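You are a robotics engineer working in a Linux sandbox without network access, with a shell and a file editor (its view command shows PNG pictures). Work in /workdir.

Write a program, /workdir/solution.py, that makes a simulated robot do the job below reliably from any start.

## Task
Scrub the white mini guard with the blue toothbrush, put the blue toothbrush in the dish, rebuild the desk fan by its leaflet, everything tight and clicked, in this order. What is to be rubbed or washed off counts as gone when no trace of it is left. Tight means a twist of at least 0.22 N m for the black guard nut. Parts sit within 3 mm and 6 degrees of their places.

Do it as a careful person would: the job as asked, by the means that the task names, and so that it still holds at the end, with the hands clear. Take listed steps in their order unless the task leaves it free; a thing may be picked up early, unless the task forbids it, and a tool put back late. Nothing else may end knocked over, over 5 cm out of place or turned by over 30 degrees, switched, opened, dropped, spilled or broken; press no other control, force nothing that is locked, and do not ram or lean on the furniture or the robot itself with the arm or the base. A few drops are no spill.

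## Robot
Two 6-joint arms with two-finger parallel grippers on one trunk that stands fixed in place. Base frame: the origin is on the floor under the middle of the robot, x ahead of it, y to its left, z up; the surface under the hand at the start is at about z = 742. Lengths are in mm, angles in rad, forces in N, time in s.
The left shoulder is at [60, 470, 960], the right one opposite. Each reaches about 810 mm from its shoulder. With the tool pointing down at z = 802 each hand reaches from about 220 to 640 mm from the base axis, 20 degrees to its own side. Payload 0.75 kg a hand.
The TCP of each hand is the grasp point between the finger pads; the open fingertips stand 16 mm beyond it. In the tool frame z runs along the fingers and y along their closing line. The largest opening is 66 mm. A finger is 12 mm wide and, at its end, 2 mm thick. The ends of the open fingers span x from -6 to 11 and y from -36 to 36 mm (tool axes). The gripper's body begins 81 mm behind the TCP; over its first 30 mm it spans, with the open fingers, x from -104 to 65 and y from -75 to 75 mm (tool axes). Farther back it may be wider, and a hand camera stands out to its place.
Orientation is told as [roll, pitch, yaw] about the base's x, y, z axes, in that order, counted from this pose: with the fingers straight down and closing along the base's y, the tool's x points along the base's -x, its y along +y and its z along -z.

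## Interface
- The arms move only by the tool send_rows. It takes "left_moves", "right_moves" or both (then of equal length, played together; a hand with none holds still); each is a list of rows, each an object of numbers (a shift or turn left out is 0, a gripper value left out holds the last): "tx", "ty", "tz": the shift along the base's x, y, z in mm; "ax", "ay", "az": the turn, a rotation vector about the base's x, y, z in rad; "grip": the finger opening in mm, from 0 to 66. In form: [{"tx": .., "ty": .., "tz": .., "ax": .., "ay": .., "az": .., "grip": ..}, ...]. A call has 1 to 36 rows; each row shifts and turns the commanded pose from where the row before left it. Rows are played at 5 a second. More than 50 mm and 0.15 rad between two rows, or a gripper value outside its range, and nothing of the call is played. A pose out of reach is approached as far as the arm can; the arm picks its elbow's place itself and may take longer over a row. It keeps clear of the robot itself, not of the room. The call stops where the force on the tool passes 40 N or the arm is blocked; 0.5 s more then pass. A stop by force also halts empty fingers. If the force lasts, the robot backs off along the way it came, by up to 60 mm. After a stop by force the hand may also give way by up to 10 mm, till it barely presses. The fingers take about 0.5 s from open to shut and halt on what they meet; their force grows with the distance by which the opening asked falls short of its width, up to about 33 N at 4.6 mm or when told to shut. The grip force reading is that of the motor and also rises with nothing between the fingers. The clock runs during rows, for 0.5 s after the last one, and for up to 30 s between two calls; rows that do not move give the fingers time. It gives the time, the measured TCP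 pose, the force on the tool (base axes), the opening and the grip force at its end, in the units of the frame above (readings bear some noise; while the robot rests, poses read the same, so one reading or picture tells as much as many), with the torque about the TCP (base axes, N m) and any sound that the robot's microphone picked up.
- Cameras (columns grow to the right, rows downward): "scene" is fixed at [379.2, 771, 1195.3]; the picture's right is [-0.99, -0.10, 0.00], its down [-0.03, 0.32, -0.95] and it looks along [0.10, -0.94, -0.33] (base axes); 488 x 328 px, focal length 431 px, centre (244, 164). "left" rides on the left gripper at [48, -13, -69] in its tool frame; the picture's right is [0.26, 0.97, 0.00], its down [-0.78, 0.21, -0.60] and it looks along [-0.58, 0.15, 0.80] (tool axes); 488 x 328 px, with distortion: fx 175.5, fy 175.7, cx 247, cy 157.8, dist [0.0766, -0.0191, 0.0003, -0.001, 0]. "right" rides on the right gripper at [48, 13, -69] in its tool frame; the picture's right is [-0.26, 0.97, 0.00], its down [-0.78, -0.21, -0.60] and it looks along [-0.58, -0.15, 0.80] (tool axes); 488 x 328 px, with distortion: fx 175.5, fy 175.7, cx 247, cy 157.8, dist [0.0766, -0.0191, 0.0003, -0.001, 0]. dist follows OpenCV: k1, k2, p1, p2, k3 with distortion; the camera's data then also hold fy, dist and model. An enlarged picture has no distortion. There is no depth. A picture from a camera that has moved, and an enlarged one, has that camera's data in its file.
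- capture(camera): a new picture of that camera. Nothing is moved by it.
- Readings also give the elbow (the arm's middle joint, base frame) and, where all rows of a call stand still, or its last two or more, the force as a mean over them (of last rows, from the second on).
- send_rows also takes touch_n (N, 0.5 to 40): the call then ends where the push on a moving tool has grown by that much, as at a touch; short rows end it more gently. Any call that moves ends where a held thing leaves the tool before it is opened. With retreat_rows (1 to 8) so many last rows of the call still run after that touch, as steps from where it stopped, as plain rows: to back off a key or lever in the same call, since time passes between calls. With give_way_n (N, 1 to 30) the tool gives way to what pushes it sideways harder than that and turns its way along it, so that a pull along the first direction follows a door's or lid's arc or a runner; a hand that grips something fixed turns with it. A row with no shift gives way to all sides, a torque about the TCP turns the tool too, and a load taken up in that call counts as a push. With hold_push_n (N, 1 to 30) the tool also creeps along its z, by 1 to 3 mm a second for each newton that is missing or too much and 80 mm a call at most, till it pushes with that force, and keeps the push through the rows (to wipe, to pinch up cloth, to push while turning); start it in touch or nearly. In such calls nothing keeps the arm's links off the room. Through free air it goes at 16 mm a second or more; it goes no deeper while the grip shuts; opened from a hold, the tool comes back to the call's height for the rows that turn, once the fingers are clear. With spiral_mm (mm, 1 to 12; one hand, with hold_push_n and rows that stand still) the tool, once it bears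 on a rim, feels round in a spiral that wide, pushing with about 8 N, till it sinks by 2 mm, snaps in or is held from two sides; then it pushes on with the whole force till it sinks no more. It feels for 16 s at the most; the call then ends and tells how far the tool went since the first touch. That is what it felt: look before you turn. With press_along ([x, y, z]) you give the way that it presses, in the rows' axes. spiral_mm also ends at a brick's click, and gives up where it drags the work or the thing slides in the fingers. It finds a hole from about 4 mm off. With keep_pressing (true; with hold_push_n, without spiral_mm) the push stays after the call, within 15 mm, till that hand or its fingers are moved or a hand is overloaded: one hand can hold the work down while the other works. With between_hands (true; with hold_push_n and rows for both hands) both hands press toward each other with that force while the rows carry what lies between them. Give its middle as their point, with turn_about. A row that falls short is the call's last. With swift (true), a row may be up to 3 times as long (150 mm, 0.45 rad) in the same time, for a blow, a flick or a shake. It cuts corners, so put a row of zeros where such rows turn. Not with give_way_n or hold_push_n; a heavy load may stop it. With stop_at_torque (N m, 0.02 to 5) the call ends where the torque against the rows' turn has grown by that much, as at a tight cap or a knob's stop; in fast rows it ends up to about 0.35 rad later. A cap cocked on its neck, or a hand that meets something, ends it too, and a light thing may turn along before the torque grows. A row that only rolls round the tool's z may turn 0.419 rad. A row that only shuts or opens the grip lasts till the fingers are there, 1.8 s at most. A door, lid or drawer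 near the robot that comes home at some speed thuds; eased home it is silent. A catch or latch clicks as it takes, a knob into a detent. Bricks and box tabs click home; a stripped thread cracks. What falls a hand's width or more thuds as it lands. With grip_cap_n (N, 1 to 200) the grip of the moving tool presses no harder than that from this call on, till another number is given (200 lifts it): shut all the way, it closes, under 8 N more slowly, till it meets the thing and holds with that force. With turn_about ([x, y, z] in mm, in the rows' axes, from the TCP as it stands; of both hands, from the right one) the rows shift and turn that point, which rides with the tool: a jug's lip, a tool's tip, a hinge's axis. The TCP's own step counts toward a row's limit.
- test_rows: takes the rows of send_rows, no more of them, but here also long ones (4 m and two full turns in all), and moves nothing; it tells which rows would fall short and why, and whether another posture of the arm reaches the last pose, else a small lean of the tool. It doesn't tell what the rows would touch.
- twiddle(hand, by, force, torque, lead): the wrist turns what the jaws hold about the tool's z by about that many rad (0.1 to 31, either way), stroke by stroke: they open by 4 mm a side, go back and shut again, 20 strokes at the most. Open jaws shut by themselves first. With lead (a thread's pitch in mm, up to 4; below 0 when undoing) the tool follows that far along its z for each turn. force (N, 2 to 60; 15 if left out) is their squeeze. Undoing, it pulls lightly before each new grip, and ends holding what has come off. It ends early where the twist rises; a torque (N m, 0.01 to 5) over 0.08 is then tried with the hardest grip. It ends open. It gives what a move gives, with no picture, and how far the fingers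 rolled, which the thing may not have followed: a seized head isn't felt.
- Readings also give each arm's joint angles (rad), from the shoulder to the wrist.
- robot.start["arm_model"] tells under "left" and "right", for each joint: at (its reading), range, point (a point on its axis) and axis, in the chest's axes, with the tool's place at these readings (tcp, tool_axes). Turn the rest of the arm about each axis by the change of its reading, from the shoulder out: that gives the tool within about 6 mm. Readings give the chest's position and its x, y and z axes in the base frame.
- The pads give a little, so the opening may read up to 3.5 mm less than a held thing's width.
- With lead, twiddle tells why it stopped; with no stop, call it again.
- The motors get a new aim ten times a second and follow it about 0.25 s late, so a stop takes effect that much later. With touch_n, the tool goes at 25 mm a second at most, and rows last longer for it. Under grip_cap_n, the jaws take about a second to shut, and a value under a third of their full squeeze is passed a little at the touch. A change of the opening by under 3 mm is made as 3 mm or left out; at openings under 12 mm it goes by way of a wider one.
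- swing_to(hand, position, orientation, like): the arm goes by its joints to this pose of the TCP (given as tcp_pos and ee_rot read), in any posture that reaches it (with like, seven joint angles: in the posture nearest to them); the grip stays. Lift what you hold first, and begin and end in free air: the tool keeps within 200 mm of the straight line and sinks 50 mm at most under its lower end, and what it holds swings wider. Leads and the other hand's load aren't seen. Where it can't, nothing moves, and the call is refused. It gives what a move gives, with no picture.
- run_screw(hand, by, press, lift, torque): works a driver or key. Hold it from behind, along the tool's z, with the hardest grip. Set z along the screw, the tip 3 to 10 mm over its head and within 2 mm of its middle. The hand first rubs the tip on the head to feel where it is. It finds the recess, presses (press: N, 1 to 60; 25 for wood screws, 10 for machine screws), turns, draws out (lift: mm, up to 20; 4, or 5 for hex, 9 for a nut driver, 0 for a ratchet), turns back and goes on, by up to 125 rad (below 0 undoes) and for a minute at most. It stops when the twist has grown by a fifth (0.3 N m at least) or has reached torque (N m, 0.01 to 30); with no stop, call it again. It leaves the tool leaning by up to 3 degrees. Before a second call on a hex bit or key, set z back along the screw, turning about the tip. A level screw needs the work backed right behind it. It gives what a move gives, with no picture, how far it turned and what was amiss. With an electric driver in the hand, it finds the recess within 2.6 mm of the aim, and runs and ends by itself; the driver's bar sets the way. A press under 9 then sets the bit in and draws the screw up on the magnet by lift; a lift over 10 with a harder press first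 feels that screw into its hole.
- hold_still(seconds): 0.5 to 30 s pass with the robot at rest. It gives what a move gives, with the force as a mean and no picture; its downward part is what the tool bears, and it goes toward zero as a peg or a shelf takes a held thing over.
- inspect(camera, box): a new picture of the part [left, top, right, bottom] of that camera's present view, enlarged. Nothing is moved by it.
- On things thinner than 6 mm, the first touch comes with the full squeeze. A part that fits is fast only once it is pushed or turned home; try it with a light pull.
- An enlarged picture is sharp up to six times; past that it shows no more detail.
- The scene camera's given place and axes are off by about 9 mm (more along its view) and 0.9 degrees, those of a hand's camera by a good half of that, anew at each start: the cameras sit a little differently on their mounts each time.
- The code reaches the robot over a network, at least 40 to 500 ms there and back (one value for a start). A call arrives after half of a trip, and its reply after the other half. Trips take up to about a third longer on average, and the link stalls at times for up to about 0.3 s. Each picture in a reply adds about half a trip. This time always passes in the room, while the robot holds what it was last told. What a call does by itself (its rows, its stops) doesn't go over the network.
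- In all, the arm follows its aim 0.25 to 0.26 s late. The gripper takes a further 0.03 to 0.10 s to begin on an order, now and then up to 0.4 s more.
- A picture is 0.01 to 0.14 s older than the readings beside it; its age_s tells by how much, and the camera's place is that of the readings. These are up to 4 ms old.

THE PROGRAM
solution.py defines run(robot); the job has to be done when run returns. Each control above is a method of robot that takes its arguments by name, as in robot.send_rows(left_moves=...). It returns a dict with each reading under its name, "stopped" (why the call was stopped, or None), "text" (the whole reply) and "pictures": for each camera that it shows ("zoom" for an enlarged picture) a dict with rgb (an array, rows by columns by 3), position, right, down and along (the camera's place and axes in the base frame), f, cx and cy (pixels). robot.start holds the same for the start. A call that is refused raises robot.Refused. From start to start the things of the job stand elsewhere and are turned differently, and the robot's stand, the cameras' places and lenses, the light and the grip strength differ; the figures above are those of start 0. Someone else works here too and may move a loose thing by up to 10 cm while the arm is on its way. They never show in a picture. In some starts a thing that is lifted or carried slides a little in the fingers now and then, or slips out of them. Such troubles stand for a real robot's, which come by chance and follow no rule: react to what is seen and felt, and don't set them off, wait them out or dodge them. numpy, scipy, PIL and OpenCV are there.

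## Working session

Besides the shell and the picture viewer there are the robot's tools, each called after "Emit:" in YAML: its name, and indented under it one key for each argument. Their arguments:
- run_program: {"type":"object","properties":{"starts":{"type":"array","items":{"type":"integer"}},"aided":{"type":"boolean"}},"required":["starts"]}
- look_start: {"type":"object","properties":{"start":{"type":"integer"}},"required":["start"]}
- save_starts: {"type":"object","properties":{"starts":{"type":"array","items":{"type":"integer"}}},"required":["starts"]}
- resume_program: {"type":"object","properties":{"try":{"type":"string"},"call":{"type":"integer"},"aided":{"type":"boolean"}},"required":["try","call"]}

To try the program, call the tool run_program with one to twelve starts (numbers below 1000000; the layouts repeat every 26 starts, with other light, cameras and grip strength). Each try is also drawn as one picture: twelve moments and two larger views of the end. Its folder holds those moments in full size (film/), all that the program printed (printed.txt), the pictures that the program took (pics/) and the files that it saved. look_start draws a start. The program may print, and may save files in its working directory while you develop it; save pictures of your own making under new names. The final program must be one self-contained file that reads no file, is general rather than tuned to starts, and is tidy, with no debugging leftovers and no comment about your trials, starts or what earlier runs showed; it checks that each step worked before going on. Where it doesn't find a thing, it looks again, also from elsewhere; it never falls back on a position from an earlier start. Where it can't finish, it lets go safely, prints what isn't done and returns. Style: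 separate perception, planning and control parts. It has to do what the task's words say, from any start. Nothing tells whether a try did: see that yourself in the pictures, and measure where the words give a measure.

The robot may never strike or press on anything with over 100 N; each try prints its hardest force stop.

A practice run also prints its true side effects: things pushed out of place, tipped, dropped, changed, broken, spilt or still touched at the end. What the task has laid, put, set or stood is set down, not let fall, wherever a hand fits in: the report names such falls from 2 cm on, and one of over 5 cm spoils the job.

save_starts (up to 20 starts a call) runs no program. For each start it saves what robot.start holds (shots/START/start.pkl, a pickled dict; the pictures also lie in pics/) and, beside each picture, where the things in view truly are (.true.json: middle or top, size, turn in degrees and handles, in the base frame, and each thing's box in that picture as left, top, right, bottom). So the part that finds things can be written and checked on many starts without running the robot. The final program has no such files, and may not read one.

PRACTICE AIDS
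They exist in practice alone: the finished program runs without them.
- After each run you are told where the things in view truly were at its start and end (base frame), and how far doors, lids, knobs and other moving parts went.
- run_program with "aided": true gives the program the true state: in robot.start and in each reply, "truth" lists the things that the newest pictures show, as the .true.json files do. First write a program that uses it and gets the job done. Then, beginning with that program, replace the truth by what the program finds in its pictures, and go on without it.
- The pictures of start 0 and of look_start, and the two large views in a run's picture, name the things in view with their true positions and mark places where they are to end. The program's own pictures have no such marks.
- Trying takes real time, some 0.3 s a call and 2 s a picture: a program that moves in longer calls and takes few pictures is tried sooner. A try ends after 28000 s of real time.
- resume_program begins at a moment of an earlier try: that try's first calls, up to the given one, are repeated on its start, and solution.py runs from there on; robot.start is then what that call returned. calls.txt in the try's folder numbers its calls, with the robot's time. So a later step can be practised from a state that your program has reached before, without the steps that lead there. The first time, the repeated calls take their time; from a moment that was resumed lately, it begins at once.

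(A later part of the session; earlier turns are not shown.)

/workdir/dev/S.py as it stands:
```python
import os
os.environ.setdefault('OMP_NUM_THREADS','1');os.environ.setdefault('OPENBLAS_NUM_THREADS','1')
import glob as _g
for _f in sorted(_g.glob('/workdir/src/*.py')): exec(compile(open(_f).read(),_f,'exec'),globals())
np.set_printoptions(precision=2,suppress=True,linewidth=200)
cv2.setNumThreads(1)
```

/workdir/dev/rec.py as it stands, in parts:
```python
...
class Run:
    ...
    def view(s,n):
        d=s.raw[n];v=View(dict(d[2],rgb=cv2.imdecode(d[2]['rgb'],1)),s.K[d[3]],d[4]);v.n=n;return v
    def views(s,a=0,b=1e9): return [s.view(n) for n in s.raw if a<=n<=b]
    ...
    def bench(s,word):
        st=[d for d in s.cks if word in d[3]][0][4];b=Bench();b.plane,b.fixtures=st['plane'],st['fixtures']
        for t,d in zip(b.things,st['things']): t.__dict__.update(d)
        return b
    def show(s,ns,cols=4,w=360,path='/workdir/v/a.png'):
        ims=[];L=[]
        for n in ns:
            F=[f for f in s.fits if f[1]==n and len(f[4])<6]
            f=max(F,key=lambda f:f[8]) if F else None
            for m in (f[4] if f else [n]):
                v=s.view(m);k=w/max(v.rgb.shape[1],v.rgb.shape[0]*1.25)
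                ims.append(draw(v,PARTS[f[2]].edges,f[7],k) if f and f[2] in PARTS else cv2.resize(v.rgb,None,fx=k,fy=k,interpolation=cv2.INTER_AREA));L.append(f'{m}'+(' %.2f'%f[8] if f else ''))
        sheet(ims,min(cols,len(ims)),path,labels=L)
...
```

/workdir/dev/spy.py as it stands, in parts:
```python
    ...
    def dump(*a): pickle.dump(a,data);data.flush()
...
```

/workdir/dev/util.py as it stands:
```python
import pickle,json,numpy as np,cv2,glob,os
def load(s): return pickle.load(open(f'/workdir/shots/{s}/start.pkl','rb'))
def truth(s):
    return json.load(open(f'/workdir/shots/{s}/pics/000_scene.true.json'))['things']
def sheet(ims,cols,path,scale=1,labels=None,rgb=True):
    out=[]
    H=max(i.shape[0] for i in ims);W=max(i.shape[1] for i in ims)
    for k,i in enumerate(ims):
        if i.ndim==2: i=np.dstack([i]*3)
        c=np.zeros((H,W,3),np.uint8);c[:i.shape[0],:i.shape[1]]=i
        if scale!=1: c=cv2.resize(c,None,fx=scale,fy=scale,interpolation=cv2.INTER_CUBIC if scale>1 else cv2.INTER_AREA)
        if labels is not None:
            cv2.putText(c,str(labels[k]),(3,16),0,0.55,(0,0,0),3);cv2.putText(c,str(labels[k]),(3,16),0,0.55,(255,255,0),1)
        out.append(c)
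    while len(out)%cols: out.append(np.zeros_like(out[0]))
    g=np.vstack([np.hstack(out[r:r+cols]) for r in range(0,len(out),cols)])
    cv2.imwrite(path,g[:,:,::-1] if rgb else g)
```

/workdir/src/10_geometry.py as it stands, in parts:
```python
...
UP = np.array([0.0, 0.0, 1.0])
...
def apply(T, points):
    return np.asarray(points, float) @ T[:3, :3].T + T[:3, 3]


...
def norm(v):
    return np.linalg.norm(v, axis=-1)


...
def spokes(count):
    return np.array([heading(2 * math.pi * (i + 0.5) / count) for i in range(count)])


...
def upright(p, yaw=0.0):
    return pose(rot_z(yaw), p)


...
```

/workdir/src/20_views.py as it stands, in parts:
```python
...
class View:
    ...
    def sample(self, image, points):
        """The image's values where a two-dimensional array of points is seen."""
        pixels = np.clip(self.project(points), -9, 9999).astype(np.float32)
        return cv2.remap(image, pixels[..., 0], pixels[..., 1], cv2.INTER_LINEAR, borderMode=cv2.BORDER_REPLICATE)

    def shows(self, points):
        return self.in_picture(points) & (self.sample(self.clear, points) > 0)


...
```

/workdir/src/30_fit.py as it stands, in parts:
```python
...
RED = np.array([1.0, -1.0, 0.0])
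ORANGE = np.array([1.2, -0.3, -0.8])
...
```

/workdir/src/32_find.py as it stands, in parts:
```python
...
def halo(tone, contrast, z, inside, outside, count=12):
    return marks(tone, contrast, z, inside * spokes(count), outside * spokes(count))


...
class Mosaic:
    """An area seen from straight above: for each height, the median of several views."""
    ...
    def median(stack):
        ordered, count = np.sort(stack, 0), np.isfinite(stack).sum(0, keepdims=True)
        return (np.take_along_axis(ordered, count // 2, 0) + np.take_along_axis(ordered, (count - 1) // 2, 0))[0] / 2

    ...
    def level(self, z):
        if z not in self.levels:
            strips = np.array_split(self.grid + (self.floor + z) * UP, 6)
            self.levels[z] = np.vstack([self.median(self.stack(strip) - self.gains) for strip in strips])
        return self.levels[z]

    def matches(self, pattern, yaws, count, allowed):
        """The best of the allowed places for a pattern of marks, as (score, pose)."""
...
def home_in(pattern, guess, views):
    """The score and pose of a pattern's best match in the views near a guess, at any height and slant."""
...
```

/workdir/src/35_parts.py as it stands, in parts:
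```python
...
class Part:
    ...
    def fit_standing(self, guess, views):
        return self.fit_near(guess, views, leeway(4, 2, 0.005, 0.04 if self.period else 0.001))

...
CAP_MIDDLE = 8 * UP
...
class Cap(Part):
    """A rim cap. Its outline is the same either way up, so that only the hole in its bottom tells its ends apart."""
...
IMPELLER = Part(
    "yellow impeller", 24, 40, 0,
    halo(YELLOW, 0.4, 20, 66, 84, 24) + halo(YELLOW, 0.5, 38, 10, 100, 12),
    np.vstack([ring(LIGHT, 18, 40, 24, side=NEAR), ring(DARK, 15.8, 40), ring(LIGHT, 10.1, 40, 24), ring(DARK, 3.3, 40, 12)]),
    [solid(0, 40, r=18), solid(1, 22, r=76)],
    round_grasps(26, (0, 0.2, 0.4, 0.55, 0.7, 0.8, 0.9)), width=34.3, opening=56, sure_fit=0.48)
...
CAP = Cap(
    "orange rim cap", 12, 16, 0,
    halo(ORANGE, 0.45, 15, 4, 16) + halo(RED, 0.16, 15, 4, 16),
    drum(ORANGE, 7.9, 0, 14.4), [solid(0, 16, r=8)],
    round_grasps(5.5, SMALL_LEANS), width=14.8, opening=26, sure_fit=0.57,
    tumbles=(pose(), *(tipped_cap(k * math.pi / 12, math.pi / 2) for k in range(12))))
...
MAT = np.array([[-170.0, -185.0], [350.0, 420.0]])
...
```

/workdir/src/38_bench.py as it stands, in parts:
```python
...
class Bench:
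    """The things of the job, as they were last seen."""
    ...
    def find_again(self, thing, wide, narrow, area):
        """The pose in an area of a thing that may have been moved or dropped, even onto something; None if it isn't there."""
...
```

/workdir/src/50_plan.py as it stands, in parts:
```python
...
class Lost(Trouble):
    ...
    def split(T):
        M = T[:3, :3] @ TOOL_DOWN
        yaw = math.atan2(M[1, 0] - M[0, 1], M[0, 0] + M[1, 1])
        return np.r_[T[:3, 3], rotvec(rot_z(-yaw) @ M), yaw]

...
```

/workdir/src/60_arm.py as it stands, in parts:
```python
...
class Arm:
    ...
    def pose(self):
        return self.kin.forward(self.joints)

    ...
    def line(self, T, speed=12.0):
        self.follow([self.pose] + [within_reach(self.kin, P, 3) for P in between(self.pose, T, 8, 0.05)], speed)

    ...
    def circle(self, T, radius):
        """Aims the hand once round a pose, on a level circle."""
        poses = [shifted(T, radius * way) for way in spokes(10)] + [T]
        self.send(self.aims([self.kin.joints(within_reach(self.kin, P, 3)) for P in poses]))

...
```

View /workdir/runs/074_start134/film.png

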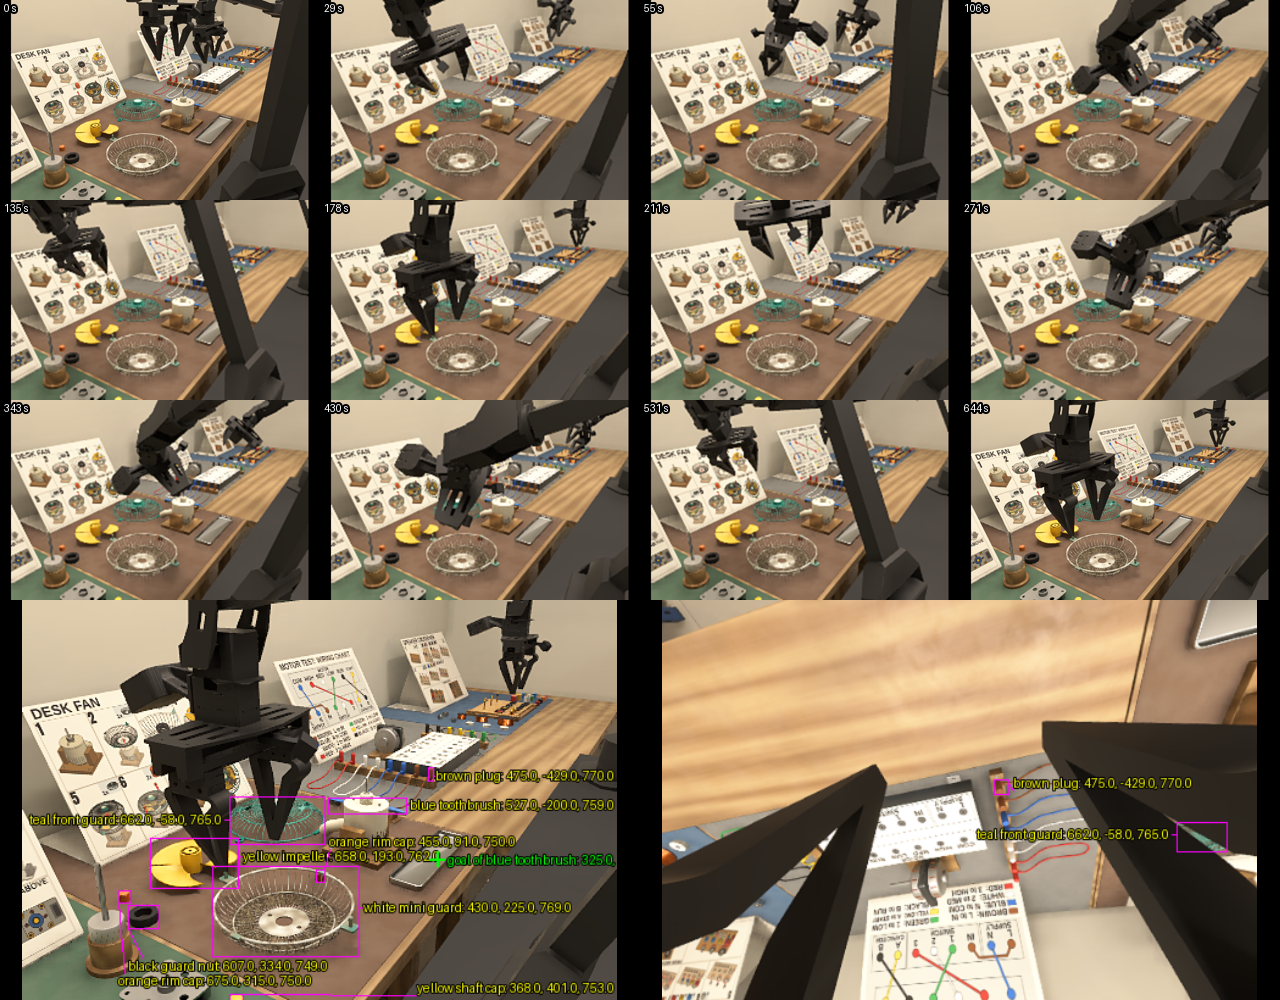

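```bash
cd /workdir/dev; grep -n "ORANGE\|^RED\|RED =" ../src/20_views.py ../src/30_fit.py | head; cat > an90.py <<'E'
from rec import *
R=Run(sys.argv[1]);a,b=int(sys.argv[2]),int(sys.argv[3]);P=np.array(eval(sys.argv[4]),float)
V=R.views(a,b);wide=[v for v in V if v.lens.focal[0]<200];narrow=[v for v in V if v.lens.focal[0]>=200]
print(len(wide),len(narrow))
B=Bench()
m=Mosaic(wide,P[:2]-100,P[:2]+100,742,B.behind_motor)
for s,T in m.matches(CAP.pattern,CAP.yaws,4,lambda g: np.ones(g.shape[:2],bool)): print('%.2f'%s,T[:3,3], 'fit %.2f'%CAP.fit_standing(T,narrow).share)
for s,T in m.matches(CAP.pattern,CAP.yaws,1,lambda g: norm(g[...,:2]-P[:2])<16):
    print('near %.2f'%s,T[:3,3]);f=CAP.fit_standing(T,narrow);print(f.share,f.pose[:3,3])
    print('home',home_in(CAP.pattern,T,wide))
L=m.level(15);im=np.clip(np.exp(np.nan_to_num(L))*(1 if L[np.isfinite(L)].max()>2 else 255),0,255).astype(np.uint8)
ims=[cv2.resize(im,None,fx=4,fy=4,interpolation=cv2.INTER_NEAREST)]
for t in (ORANGE,RED):
    x=np.nan_to_num(L@t);print(np.percentile(x,[5,50,95,100]));ims.append(cv2.resize(np.repeat(np.clip((x-np.median(x))*250+100,0,255).astype(np.uint8)[...,None],3,2),None,fx=4,fy=4,interpolation=cv2.INTER_NEAREST))
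sheet(ims,3,'/workdir/v/a.png')
E
python3 an90.py 074_start134 0 76 "(455,91,742)"
```

```text
../src/30_fit.py:10:RED = np.array([1.0, -1.0, 0.0])
../src/30_fit.py:11:ORANGE = np.array([1.2, -0.3, -0.8])
28 28
0.33 [405.   13.5 742. ] fit 0.13
0.28 [455.  96. 742.] fit 0.62
0.21 [430.   6. 742.] fit 0.17
0.17 [460.   78.5 742. ] fit 0.63
near 0.28 [455.  96. 742.]
0.6238532110091743 [455.3  87.4 746.4]
home (0.7566065846907871, array([[  1. ,   0. ,   0. , 453.6],
       [  0. ,   1. ,   0. ,  92. ],
       [  0. ,   0. ,   1. , 732.3],
       [  0. ,   0. ,   0. ,   1. ]]))
[0.8 1.  1.1 1.3]
[0.1 0.2 0.3 0.4]
```

View /workdir/v/a.png

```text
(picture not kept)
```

```bash
cd /workdir; awk '$1>=1400 && $1<=1700' runs/074_start69/trace.txt | cut -c1-150 | head -70
```

```text
1403 2397 ** send_rows None snap
1403 2397   relax press [556.1 -47.4 903.4] [1.9, 1.7, 12.0] -0.01
1404 2398   relax release [555.9 -47.1 903.4] [1.8, 1.7, 2.0] 0.05
1407 2402 ===== click the near rim cap on cpu 524
1407 2402 pick orange rim cap left cost 7 lean 0.60 [537.8 349.1 739.6] -> [335.1 -44.3 877.9]
1414 2413   fit orange pick 1.00/0.4 at [541.  349.  739.5] d 3.2 -0.0 -0.2 /-0 0 0
1417 2416   fit orange take 1.00/0.4 at [541.7 349.3 739.6] d 0.6 0.2 0.1 /0 -0 -0
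1419 2418   settle 1 0.5 -0.5 0.3 /2 -1 -2
1420 2420   took 14.8
1421 2421 fit_on
1422 2423 ** send_rows stopped in row 9 (left hand): the held thing left the tool; the commanded pose is now the measured one thud
1422 2423 !! Trying to click the near rim cap on: the left hand was stopped: stopped in row 9 (left hand): the held thing left the tool; the commanded
1422 2423 recover
1424 2425 search
1455 2473     end 0.34 0.38
1455 2473     end -0.11 -0.01
1455 2473    examined orange rim cap 0.92 [587.9 250.9 748. ] yaw -1.22 roll 0.00 tilt 1.57
1455 2473 pick orange rim cap left cost 0 lean 0.20 [587.9 250.9 748. ] -> [379.2 212.2 748.6]
1459 2482   fit orange pick 1.00/0.4 at [587.9 250.8 747.8] d 0.0 -0.2 -0.1 /0 0 0
1462 2485   fit orange take 1.00/0.4 at [587.9 250.8 747.7] d -0.0 0.0 -0.1 /0 0 0
1467 2489   settle 4 0.1 -0.2 1.4 /1 1 0
1468 2491   took 14.8
1469 2492 set_down
1474 2498   held orange 1.00 at [380.5 212.3 772.2] d 0.8 -0.7 -0.1 /3 -8 -1
1479 2503   relax release [375.3 205.3 763.1] [-0.1, 0.9, 1.1] -0.05
1482 2507 search
1509 2549     end 0.40 0.47
1509 2549     end -0.21 -0.02
1509 2549    examined orange rim cap 0.97 [377.4 213.7 748.1] yaw -1.78 roll 0.00 tilt 1.57
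1509 2549 pick orange rim cap left cost 1 lean 0.70 [377.4 213.7 748.1] -> [617.1 156.5 739.8]
1516 2564   fit orange pick 0.95/0.4 at [377.4 214.  748.1] d -0.1 0.3 -0.0 /-0 0 -0
1520 2567   fit orange take 0.95/0.4 at [377.5 213.7 748.1] d 0.1 -0.3 -0.0 /-0 0 -0
1522 2570   settle 1 -0.4 0.4 -0.3 /-1 -2 -1
1523 2571   took 14.8
1524 2572 set_down
1530 2582   held orange 1.00 at [616.7 159.5 763.7] d 0.4 2.5 0.2 /-65 -21 -0
1535 2588   relax release [615.3 160.7 759.5] [-3.3, 0.3, 2.5] -0.07
1538 2592 search
1636 2702 !! Trying to click the near rim cap on: the orange rim cap can't be found.
1636 2702 recover
1638 2732 search
```

```bash
cd /workdir/dev; python3 an90.py 074_start69 1538 1556 "(613,155,742)"; cp ../v/a.png ../v/b.png; python3 an90.py 074_start69 1557 1636 "(613,155,742)"; python3 -c "
import cv2,numpy as np
cv2.imwrite('/workdir/v/a.png',np.vstack([cv2.imread('/workdir/v/b.png'),cv2.imread('/workdir/v/a.png')]))"; sed -n 1,125p ../src/30_fit.py; grep -n "log_colour" -A6 ../src/20_views.py | head -30
```

```text
4 4
0.94 [615.5 160.  742. ] fit 0.94
0.06 [623. 100. 742.] fit 0.00
0.05 [555.5 190.  742. ] fit 0.00
0.05 [658.  122.5 742. ] fit 0.00
near 0.94 [615.5 160.  742. ]
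0.9431818181818182 [617.5 155.5 741.5]
home (0.967722583424162, array([[  1. ,   0. ,   0. , 616.2],
       [  0. ,   1. ,   0. , 156.4],
       [  0. ,   0. ,   1. , 735.9],
       [  0. ,   0. ,   0. ,   1. ]]))
[0.8 0.8 0.9 1.5]
[0.2 0.2 0.2 0.5]
29 29
0.78 [615.5 157.5 742. ] fit 0.66
0.06 [613.   77.5 742. ] fit 0.08
0.06 [605.5 172.5 742. ] fit 0.20
0.06 [698.  117.5 742. ] fit 0.04
near 0.78 [615.5 157.5 742. ]
0.6565934065934066 [617.5 155.6 742. ]
home (0.8780781326115763, array([[  1. ,   0. ,   0. , 617. ],
       [  0. ,   1. ,   0. , 156.5],
       [  0. ,   0. ,   1. , 721.9],
       [  0. ,   0. ,   0. ,   1. ]]))
[0.8 0.8 0.9 1.3]
[0.1 0.2 0.2 0.4]
# ======================================================================
# Perception: fitting a part's edges to pictures
# ======================================================================

# A tone is a mix of log red, green and blue that is higher inside an edge than outside it.
LIGHT = np.array([1, 1, 1]) / 3
DARK = -LIGHT
BLACK = np.array([-0.8, -0.9, 1.0])
GREY = np.array([-0.4, -0.6, 1.0])
RED = np.array([1.0, -1.0, 0.0])
ORANGE = np.array([1.2, -0.3, -0.8])
YELLOW = np.array([0.3, 0.7, -0.9])
TEAL = np.array([-1.0, 0.8, 0.3])
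BLUE = np.array([-0.8, 0.0, 1.0])

NEAR, FAR = 1, -1


def edge_rows(tone, points, along, outward=(0, 0, 0), radius=0.0, side=0):
    """Samples of an edge that is sharp, or rounded about the points by a radius."""
    rows = np.zeros((len(points), 15))
    rows[:, 0:3], rows[:, 3:6], rows[:, 6:9], rows[:, 9:12] = points, along, outward, tone
    rows[:, 12], rows[:, 13] = radius, side
    return rows


def both_outlines(rows):
    return np.vstack([rows + np.eye(15)[14] * flank for flank in (100, -100)])


def ring(tone, r, z, count=36, x=0.0, y=0.0, side=0, wire=0.0):
    """A level circle; with a side, only its half that is NEAR to or FAR from the camera."""
    out = spokes(count)
    rows = edge_rows(tone, r * out + [x, y, z], np.cross(UP, out), 0 * out if wire else out, wire, side)
    return both_outlines(rows) if wire else rows


def spaced(a, b, count):
    return np.linspace(a, b, 2 * count + 1)[1::2]


def rod(tone, a, b, radius, count=6):
    return both_outlines(edge_rows(tone, spaced(a, b, count), unit(np.subtract(b, a)), radius=radius))


def flanks(tone, xs, half_width, z):
    """The two sides of a strip that lies along x."""
    return np.vstack([edge_rows(tone, spaced(*[(x, s * half_width, z) for x in xs], 5), (1, 0, 0), (0, s, 0)) for s in BOTH])


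def spine(tone, sections, spacing):
    """The outline of a long body, from its oval sections (x, z, half width, half height)."""
    rows = []
    for a, b in itertools.pairwise(np.array(sections)):
        x, z, wide, high = spaced(a, b, max(2, round((b[0] - a[0]) / spacing))).T
        along = unit([b[0] - a[0], 0, b[1] - a[1]])
        rows.append(edge_rows(tone, np.column_stack([x, 0 * x, z]), along, np.outer(np.sqrt(wide ** 2 - high ** 2), [0, 1, 0]), high))
    return both_outlines(np.vstack(rows))


def drum(tone, r, bottom, top, count=36):
    return np.vstack([ring(tone, r, top, count, side=FAR), ring(tone, r, bottom, count, side=NEAR),
                      rod(tone, (0, 0, bottom), (0, 0, top), r, count // 8)])


class Profiles:
    """How strongly the tone falls at each distance across each visible edge sample."""

    STEPS = np.linspace(-1, 1, 61)

    def __init__(self, edges, T, views, reach):
        self.offsets = self.STEPS * reach
        found = [self.of_view(edges, T, view) for view in views]
        self.points, self.normals, self.fall, self.pixel, self.rows = (np.concatenate(c) for c in zip(*found))
        self.moves = np.hstack([self.normals, np.cross(self.points - T[:3, 3], self.normals)])

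    def of_view(self, edges, T, view):
        points, along, outward = apply(T, edges[:, :3]), edges[:, 3:6] @ T[:3, :3].T, edges[:, 6:9] @ T[:3, :3].T
        sight = unit(points - view.eye)
        normals = unit(np.cross(along, sight))
        bulge = (normals * outward).sum(1)
        normals *= np.sign(edges[:, 14] + bulge)[:, None]
        points = points + normals * (np.hypot(edges[:, 12], bulge) * (edges[:, 12] > 0))[:, None]
        facing = edges[:, 13] * (outward * sight).sum(1) * np.sign(sight @ T[:3, 2]) >= 0
        rows = np.flatnonzero(facing & view.in_picture(points) & ~view.behind_fingers(points))
        points, normals = points[rows], normals[rows]
        pixel = view.to_camera(points)[:, 2] / view.lens.focal[0]
        if not len(rows):
            return points, normals, np.zeros((0, len(self.offsets))), pixel, rows
        step = self.offsets[1] - self.offsets[0]
        blur = max(step, 0.8 * np.median(pixel))
        lines = points[:, None] + self.offsets[:, None] * normals[:, None]
        colours = sum(view.sample(view.log_colour, lines + k * blur * along[rows, None]) for k in (-1, 0, 1)) / 3
        tones = np.einsum("nsc,nc->ns", colours, edges[rows, 9:12])
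        fall = -3 * blur / step * ndimage.gaussian_filter1d(tones, blur / step, order=1, mode="nearest")
        return points, normals, np.maximum(fall, 0), pixel, rows

    def best_shift(self, twists):
        """The twist, of those given, that puts most of the edges on a fall of their tone."""
        worth = np.pad(self.fall / (self.fall + 0.3), ((0, 0), (1, 1)))

        def scores(batch):
            index = np.rint((batch @ self.moves.T - self.offsets[0]) / (self.offsets[1] - self.offsets[0])).astype(int)
            return worth[np.arange(len(worth)), np.clip(index + 1, 0, worth.shape[1] - 1)].sum(1)

        batches = np.array_split(twists, 1 + len(twists) * len(worth) // 100_000)
        return twists[np.concatenate([scores(batch) for batch in batches]).argmax()]

    def peaks(self, window):
        """Offset and strength of the strongest fall near each sample."""
        fall, rows = self.fall, np.arange(len(self.fall))
        crest = (fall[:, 1:-1] >= fall[:, :-2]) & (fall[:, 1:-1] > fall[:, 2:])
        k = 1 + (crest * fall[:, 1:-1] * np.exp(-0.5 * (self.offsets[1:-1] / window[:, None]) ** 2)).argmax(1)
        a, b, c = fall[rows, k - 1], fall[rows, k], fall[rows, k + 1]
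        fraction = np.clip(0.5 * (a - c) / np.minimum(a - 2 * b + c, -1e-9), -1, 1)
        return self.offsets[k] + fraction * (self.offsets[1] - self.offsets[0]), b * crest[rows, k - 1]


# The share of the edges that match, and that share weighted by how much they tell of the part's turn.
Fit = collections.namedtuple("Fit", "pose share turn_share", defaults=(0.0, 0.0))


def refine(edges, T, guess, views, freedom, pixel):
    """Draws the pose T onto the nearest edges in the pictures."""
    firmness = np.linalg.inv(freedom.T @ freedom)
95:    def log_colour(self):
96-        return np.log(self.rgb.astype(np.float32) + 10)
97-
98-    def in_picture(self, points):
99-        local = self.to_camera(points)
100-        pixels = self.lens.project(local)
101-        return (local[..., 2] > 10) & (pixels > 2).all(-1) & (pixels < self.lens.size - 3).all(-1)
```

View /workdir/v/a.png

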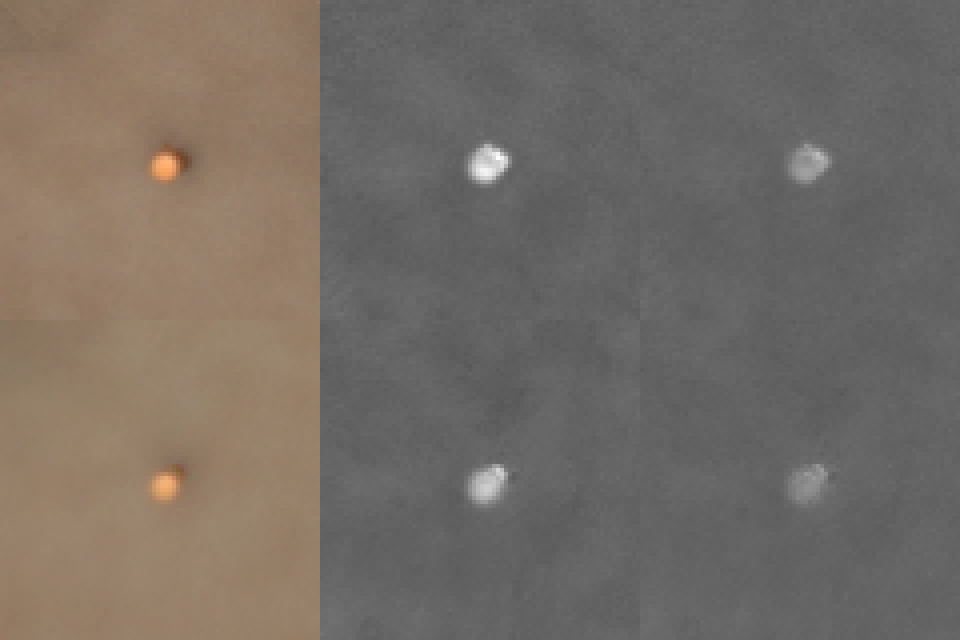

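```bash
cd /workdir/dev; cat > an91.py <<'E'
from rec import *
R=Run(sys.argv[1]);a,b=int(sys.argv[2]),int(sys.argv[3]);P=np.array(eval(sys.argv[4]),float)
V=R.views(a,b);wide=[v for v in V if v.lens.focal[0]<200];narrow=[v for v in V if v.lens.focal[0]>=200]
B=R.bench(sys.argv[5]);th=[c for c in B.caps if not c.mounted][0]
f=Cap.fit_tumbled
def g(s,guess,views,floor):
    r=f(s,guess,views,floor)
    pts=apply(r.pose,[4*spokes(8)+CAP_MIDDLE]);rg=apply(r.pose,[22*spokes(12)+CAP_MIDDLE])
    red=[np.median(v.sample(v.log_colour,pts)@RED) for v in views if v.shows(pts).all()]
    out=[np.median(v.sample(v.log_colour,rg)@RED) for v in views if v.shows(pts).all()]
    print(guess[:3,3],r.pose[:3,3],'%.2f'%r.share,[round(float(x),2) for x in red],[round(float(x),2) for x in out]);return r
Cap.fit_tumbled=g
print(B.find_again(th,wide,narrow,P[:2]+[[-140],[140]]))
E
python3 an91.py 074_start69 1538 1556 "(613,155,742)" "near rim"; cat an80.py; sed -n 125,190p ../src/30_fit.py
```

```text
[616.5 155.9 735. ] [617.6 155.4 741.2] 0.00 [0.37, 0.34, 0.31, 0.29] [0.19, 0.18, 0.18, 0.17]
[616.5 156.1 735.3] [617.6 155.4 741.2] 0.00 [0.37, 0.34, 0.31, 0.29] [0.19, 0.18, 0.18, 0.17]
[736.4  57.4 867.9] [740.5  55.7 882.6] 0.00 [0.08, 0.14, 0.05] [-0.01, -0.02, -0.03]
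[537.7 144.2 840.6] [540.  144.3 841. ] 0.00 [0.18, 0.41] [0.18, 0.17]
None
from rec import *
import glob,S,time
S.say=lambda *a:0
def redness(T,V):
    P=apply(T,np.vstack([4*spokes(8)+z*UP for z in (4,10)]))
    return [float(np.median(v.sample(v.log_colour,P)@RED)) for v in V]
for d in sorted(glob.glob('/workdir/runs/069_*')+glob.glob('/workdir/runs/065_*')+glob.glob('/workdir/runs/062_*')):
    run=d.split('/')[-1];R=Run(run);out={}
    for f in R.fits:
        if f[2] in(CAP.name,IMPELLER.name) and len(f[4])<3 and f[8]>.55: out.setdefault(f[2],{})[f[1]]=max(out.get(f[2],{}).get(f[1],f),f,key=lambda f:f[8])
    s=''
    for k,fs in out.items():
        r={n:redness(f[7] if k==CAP.name else f[7]@pose(p=[13,0,30]),[R.view(m) for m in f[4]]) for n,f in fs.items()}
        a=np.array([x for v in r.values() for x in v]);s+=' | %s n%d %.2f %.2f %.2f'%(k[:3],len(a),a.min(),np.median(a),a.max())
        if k==CAP.name: s+=' low:'+str([(n,np.round(v,2).tolist()) for n,v in r.items() if min(v)<.3])
    print(run,s)
    firmness = np.linalg.inv(freedom.T @ freedom)
    for window in (2.5, 2.0, 1.5, 1.0, 0.7, 0.5, 0.4):
        profiles = Profiles(edges, T, views, 2.5 * window + 4 * pixel)
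        if len(profiles.rows) < 12:
            return Fit(guess)
        slack = window + profiles.pixel
        offsets, strength = profiles.peaks(slack)
        weight = np.minimum(strength / 0.2, 1) ** 2 / (1 + (2 * offsets / slack) ** 2) ** 2 / (0.3 + 0.5 * profiles.pixel) ** 2
        J = profiles.moves
        T = nudged(T, np.linalg.solve(J.T * weight @ J + firmness, J.T * weight @ offsets - firmness @ difference(T, guess)))
    on_edge = (np.abs(offsets) < 0.5 + 0.7 * profiles.pixel) & (strength > 0.08)
    lever = np.abs(J[:, 3:] @ T[:3, 2])
    return Fit(T, float(on_edge.mean()), float((lever @ on_edge + 80) / (lever.sum() + 200)))


def fit_edges(edges, guess, views, freedom, reach=8.0):
    """The pose near the guess at which the edges best match the pictures.

    The rows of `freedom` are the twists by which the guess may well be off.
    """
    profiles = Profiles(edges, guess, views, 1.3 * reach)
    if len(profiles.rows) < 12:
        return Fit(guess)
    effect = np.abs(freedom @ profiles.moves.T).max(1)
    starts = [guess]
    if ways := [i for i in np.argsort(-effect)[:3] if effect[i] > 1.5]:
        steps = [np.linspace(-1, 1, 17) * min(2.5, reach / effect[i]) for i in ways]
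        starts.append(nudged(guess, profiles.best_shift(np.array(list(itertools.product(*steps))) @ freedom[ways])))
    return max((refine(edges, T, guess, views, freedom, np.median(profiles.pixel)) for T in starts),
               key=lambda fit: fit.share + 0.3 * fit.turn_share)


def leeway(shift, height, tilt, turn):
    return np.diag([shift, shift, height, tilt, tilt, turn])


def fit_loosely(edges, guess, views):
    """Like fit_edges, for a part whose height and slant are hardly known."""
    for freedom in (leeway(5, 0.1, 0.001, 0.04), leeway(0.1, 12, 0.12, 0.001)) * 2 + (leeway(3, 3, 0.1, 0.03),):
        fit = fit_edges(edges, guess, views, freedom, 12)
        guess = fit.pose
    return fit


def play_in_fingers(tool, origin):
    """The twists by which a held part, with its origin here, may have slid or pivoted."""
    axes, lever = tool[:3, :3].T, origin - (tool @ PAD)[:3, 3]
    twists = np.block([[axes, np.zeros((3, 3))], [np.cross(axes, lever), axes]])
    return twists * np.array([2.5, 0.8, 2.0, 0.03, 0.06, 0.05])[:, None]


def fit_held(edges, T, views, tool):
    """The best fit for a part that the tool took at T and that may have slid or pivoted in the fingers since."""
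    pad, best = tool @ PAD, Fit(T)
    guesses = [raised(pad @ pose(rot_y(pivot)) @ inverse(pad) @ T, -drop)
               for pivot in (0, 0.12, -0.12, 0.24, -0.24, 0.38, -0.38, 0.55, -0.55) for drop in (0, 3, 6)]
    guesses += [nudged(T, twist) for twist in np.random.default_rng(0).normal(0, 2, (50, 6)) @ play_in_fingers(tool, T[:3, 3])]
    for guess in guesses:
        fit = fit_edges(edges, guess, views, play_in_fingers(tool, guess[:3, 3]), 12)
        if fit.share > 1.15 * best.share:
            best = fit
        if best.share > 0.68:
            break
    return best
```

```bash
cd /workdir/dev; ls ../runs/*/data.pkl | wc -l; ls ../runs/*/data.pkl | cut -d/ -f3 | cut -d_ -f1 | uniq -c | tr '\n' ' '; mkdir -p /tmp/mos; cat > an92.py <<'E'
from rec import *
import glob,pickle,time
seen=set()
for d in sorted(glob.glob('/workdir/runs/*/data.pkl'))[::-1]:
    run=d.split('/')[-2];st=run.split('_')[1]
    if st in seen: continue
    try:
        R=Run(run)
        ns=[n for n in R.raw if n<=76 and R.raw[n][2]['f']<200]
        if len(ns)<28: continue
        seen.add(st)
        if 'start134' in run and '074' in run:
            B=Bench();B.motor.pose=upright([444.4,-49.5,744]);P=[[455,89],[678,309]]
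        else:
            B=R.bench('scrub');P=[c.pose[:2,3] for c in B.caps]
        m=Mosaic([R.view(n) for n in ns],*(B.motor.pose[:2,3]+MAT+[[-20],[20]]),742,B.behind_motor)
        for z in (3,8,15): m.level(z)
        pickle.dump((m.grid,m.levels,np.array(P),B.motor.pose),open('/tmp/mos/%s.pkl'%run,'wb'))
    except Exception as e: print(run,repr(e)[:60])
    if time.process_time()>200: break
print(len(seen))
E
cat > an93.py <<'E'
from rec import *
import glob,S,time,pickle
S.say=lambda *a:0
rows=[]
for d in sorted(glob.glob('/workdir/runs/*/data.pkl'))[::-1]:
    run=d.split('/')[-2]
    try: R=Run(run)
    except Exception: continue
    out={}
    for f in R.fits:
        if f[2] in(CAP.name,IMPELLER.name) and len(f[4])<7 and f[8]>.7: out.setdefault(f[2],{})[f[1]]=max(out.get(f[2],{}).get(f[1],f),f,key=lambda f:f[8])
    for k,fs in out.items():
        for n,f in list(fs.items())[:7]:
            for m in f[4]:
                v=R.view(m)
                for j,T in enumerate([f[7]] if k==CAP.name else [f[7]@pose(p=[13,0,30])]+[f[7]@pose(p=50*s+4*UP) for s in spokes(6)]):
                    P=apply(T,[4*spokes(8)+CAP_MIDDLE])
                    if v.shows(P).all(): rows.append((run,k[:3],j,m,np.median(v.sample(v.log_colour,P)[0],0)))
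    if time.process_time()>150: break
pickle.dump(rows,open('/tmp/hue.pkl','wb'));print(len(rows),run)
E
(python3 an92.py > /tmp/o92 2>&1 &) ; python3 an93.py; sleep 45; cat /tmp/o92; ls /tmp/mos | wc -l
```

```text
145
      2 027       1 028       1 029       1 030       1 031       1 032       1 033       1 034       1 035       1 036       4 037       3 038       3 039       2 040       3 041       1 042       1 043       1 044       1 045       6 046       1 047       1 048       1 049       6 050       1 051       1 052       1 053       1 054       1 055       8 056       8 057       9 058       1 059       6 060       1 061       9 062       1 063       1 064       4 065       3 067       6 068      12 069       1 070      12 071       1 072      12 074 2693 027_start1
34
```

```bash
cd /workdir/dev; cat > an94.py <<'E'
from rec import *
import pickle
rows=pickle.load(open('/tmp/hue.pkl','rb'))
im=np.full((500,700,3),255,np.uint8)
def pt(c): return (int((c[1]-c[2])*300)+30,470-int((c[0]-c[1])*500))
for y in np.arange(0,1,.1): cv2.line(im,(0,470-int(y*500)),(700,470-int(y*500)),(220,)*3);cv2.putText(im,'%.1f'%y,(0,470-int(y*500)),0,.4,(0,0,0))
for x in np.arange(0,2.2,.2): cv2.line(im,(30+int(x*300),0),(30+int(x*300),500),(220,)*3);cv2.putText(im,'%.1f'%x,(30+int(x*300),495),0,.4,(0,0,0))
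for r in rows: cv2.circle(im,pt(r[4]),1,(255,0,0) if r[1]=='ora' else (0,150,0) if r[2] else (0,0,255),-1)
for run,a,b,P in (('074_start69',1538,1636,(617.6,155.4,741.2)),('074_start134',0,76,(455.3,87.4,746.4))):
    for v in Run(run).views(a,b):
        Q=apply(upright(P),[4*spokes(8)+CAP_MIDDLE])
        if v.lens.focal[0]>200 and v.shows(Q).all(): cv2.circle(im,pt(np.median(v.sample(v.log_colour,Q)[0],0)),3,(0,0,0) if a else (200,0,200),1)
cv2.imwrite('/workdir/v/a.png',im[...,::-1])
E
python3 an94.py; grep -n "examined" ../runs/069_start201/trace.txt | head; cat /tmp/o92; ls /tmp/mos | wc -l
```

```text
231:820 1634    examined orange rim cap 0.64 [398.  -34.3 893.5] yaw 0.75 roll 0.00 tilt 1.57
38
```

View /workdir/v/a.png

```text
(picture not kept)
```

```bash
cd /workdir/dev; cat /tmp/o92; ls /tmp/mos | wc -l; cat > an95.py <<'E'
from rec import *
import glob,pickle
WARM=np.array([1.8,-.3,-.8])
VAR={'old':CAP.pattern,
'z8':halo(ORANGE,.45,8,4,18)+halo(RED,.16,8,4,18),
'z8low':halo(ORANGE,.35,8,4,18)+halo(RED,.12,8,4,18),
'z3':halo(ORANGE,.35,3,4,20)+halo(RED,.12,3,4,20),
'z8r6':halo(ORANGE,.35,8,5.5,18)+halo(RED,.12,8,5.5,18),
'mix':halo(ORANGE,.35,8,5.5,18)+halo(RED,.12,8,5.5,18)+halo(WARM,.6,15,4,16)}
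res={k:[] for k in VAR}
for f in sorted(glob.glob('/tmp/mos/*.pkl')):
    m=Mosaic.__new__(Mosaic);m.grid,m.levels,P,motor=pickle.load(open(f,'rb'));m.floor=742
    B=Bench();B.motor.pose=motor
    for k,p in VAR.items():
        ms=m.matches(p,[0.],12,B.on_mat)
        t=[max([s for s,T in ms if norm(T[:2,3]-q)<18]+[0]) for q in P];fa=[s for s,T in ms if norm(T[:2,3]-P).min()>25]
        res[k].append((min(t),max(fa),f[9:-4]))
for k,r in res.items():
    a=np.array([x[:2] for x in r]);print(k,'true',[('%.2f/%.2f'%x[:2],x[2][9:]) for x in sorted(r)[:6]],'median %.2f'%np.median(a[:,0]),'false med/max %.2f %.2f'%(np.median(a[:,1]),a[:,1].max()))
E
python3 an95.py
```

```text
065_start161 IndexError('list index out of range')
065_start159 IndexError('list index out of range')
065_start157 IndexError('list index out of range')
065_start156 IndexError('list index out of range')
060_start141 IndexError('list index out of range')
060_start138 IndexError('list index out of range')
060_start133 IndexError('list index out of range')
060_start132 IndexError('list index out of range')
060_start131 IndexError('list index out of range')
060_start130 IndexError('list index out of range')
037_start33 IndexError('list index out of range')
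105
94
old true [('0.00/0.79', '134'), ('0.51/0.64', '251'), ('0.53/0.54', '198'), ('0.60/0.69', '201'), ('0.61/0.62', '57'), ('0.62/0.65', '209')] median 0.87 false med/max 0.63 0.96
z8 true [('0.57/0.80', '134'), ('0.73/0.77', '198'), ('0.74/0.74', '251'), ('0.78/0.65', '209'), ('0.78/0.81', '106'), ('0.79/0.64', '42')] median 0.94 false med/max 0.67 0.81
z8low true [('0.65/0.89', '134'), ('0.80/0.84', '251'), ('0.80/0.86', '198'), ('0.84/0.76', '209'), ('0.86/0.80', '237'), ('0.87/0.70', '41')] median 0.98 false med/max 0.77 0.89
z3 true [('0.85/0.90', '134'), ('0.86/0.98', '106'), ('0.91/0.79', '114'), ('0.91/0.76', '216'), ('0.92/0.82', '251'), ('0.92/0.77', '164')] median 0.99 false med/max 0.79 0.98
z8r6 true [('0.57/0.88', '134'), ('0.72/0.82', '251'), ('0.77/0.82', '198'), ('0.78/0.70', '41'), ('0.81/0.83', '116'), ('0.82/0.79', '237')] median 0.97 false med/max 0.75 0.88
mix true [('0.58/0.66', '134'), ('0.60/0.73', '106'), ('0.71/0.64', '251'), ('0.77/0.65', '116'), ('0.78/0.60', '198'), ('0.80/0.65', '237')] median 0.96 false med/max 0.60 0.73
```

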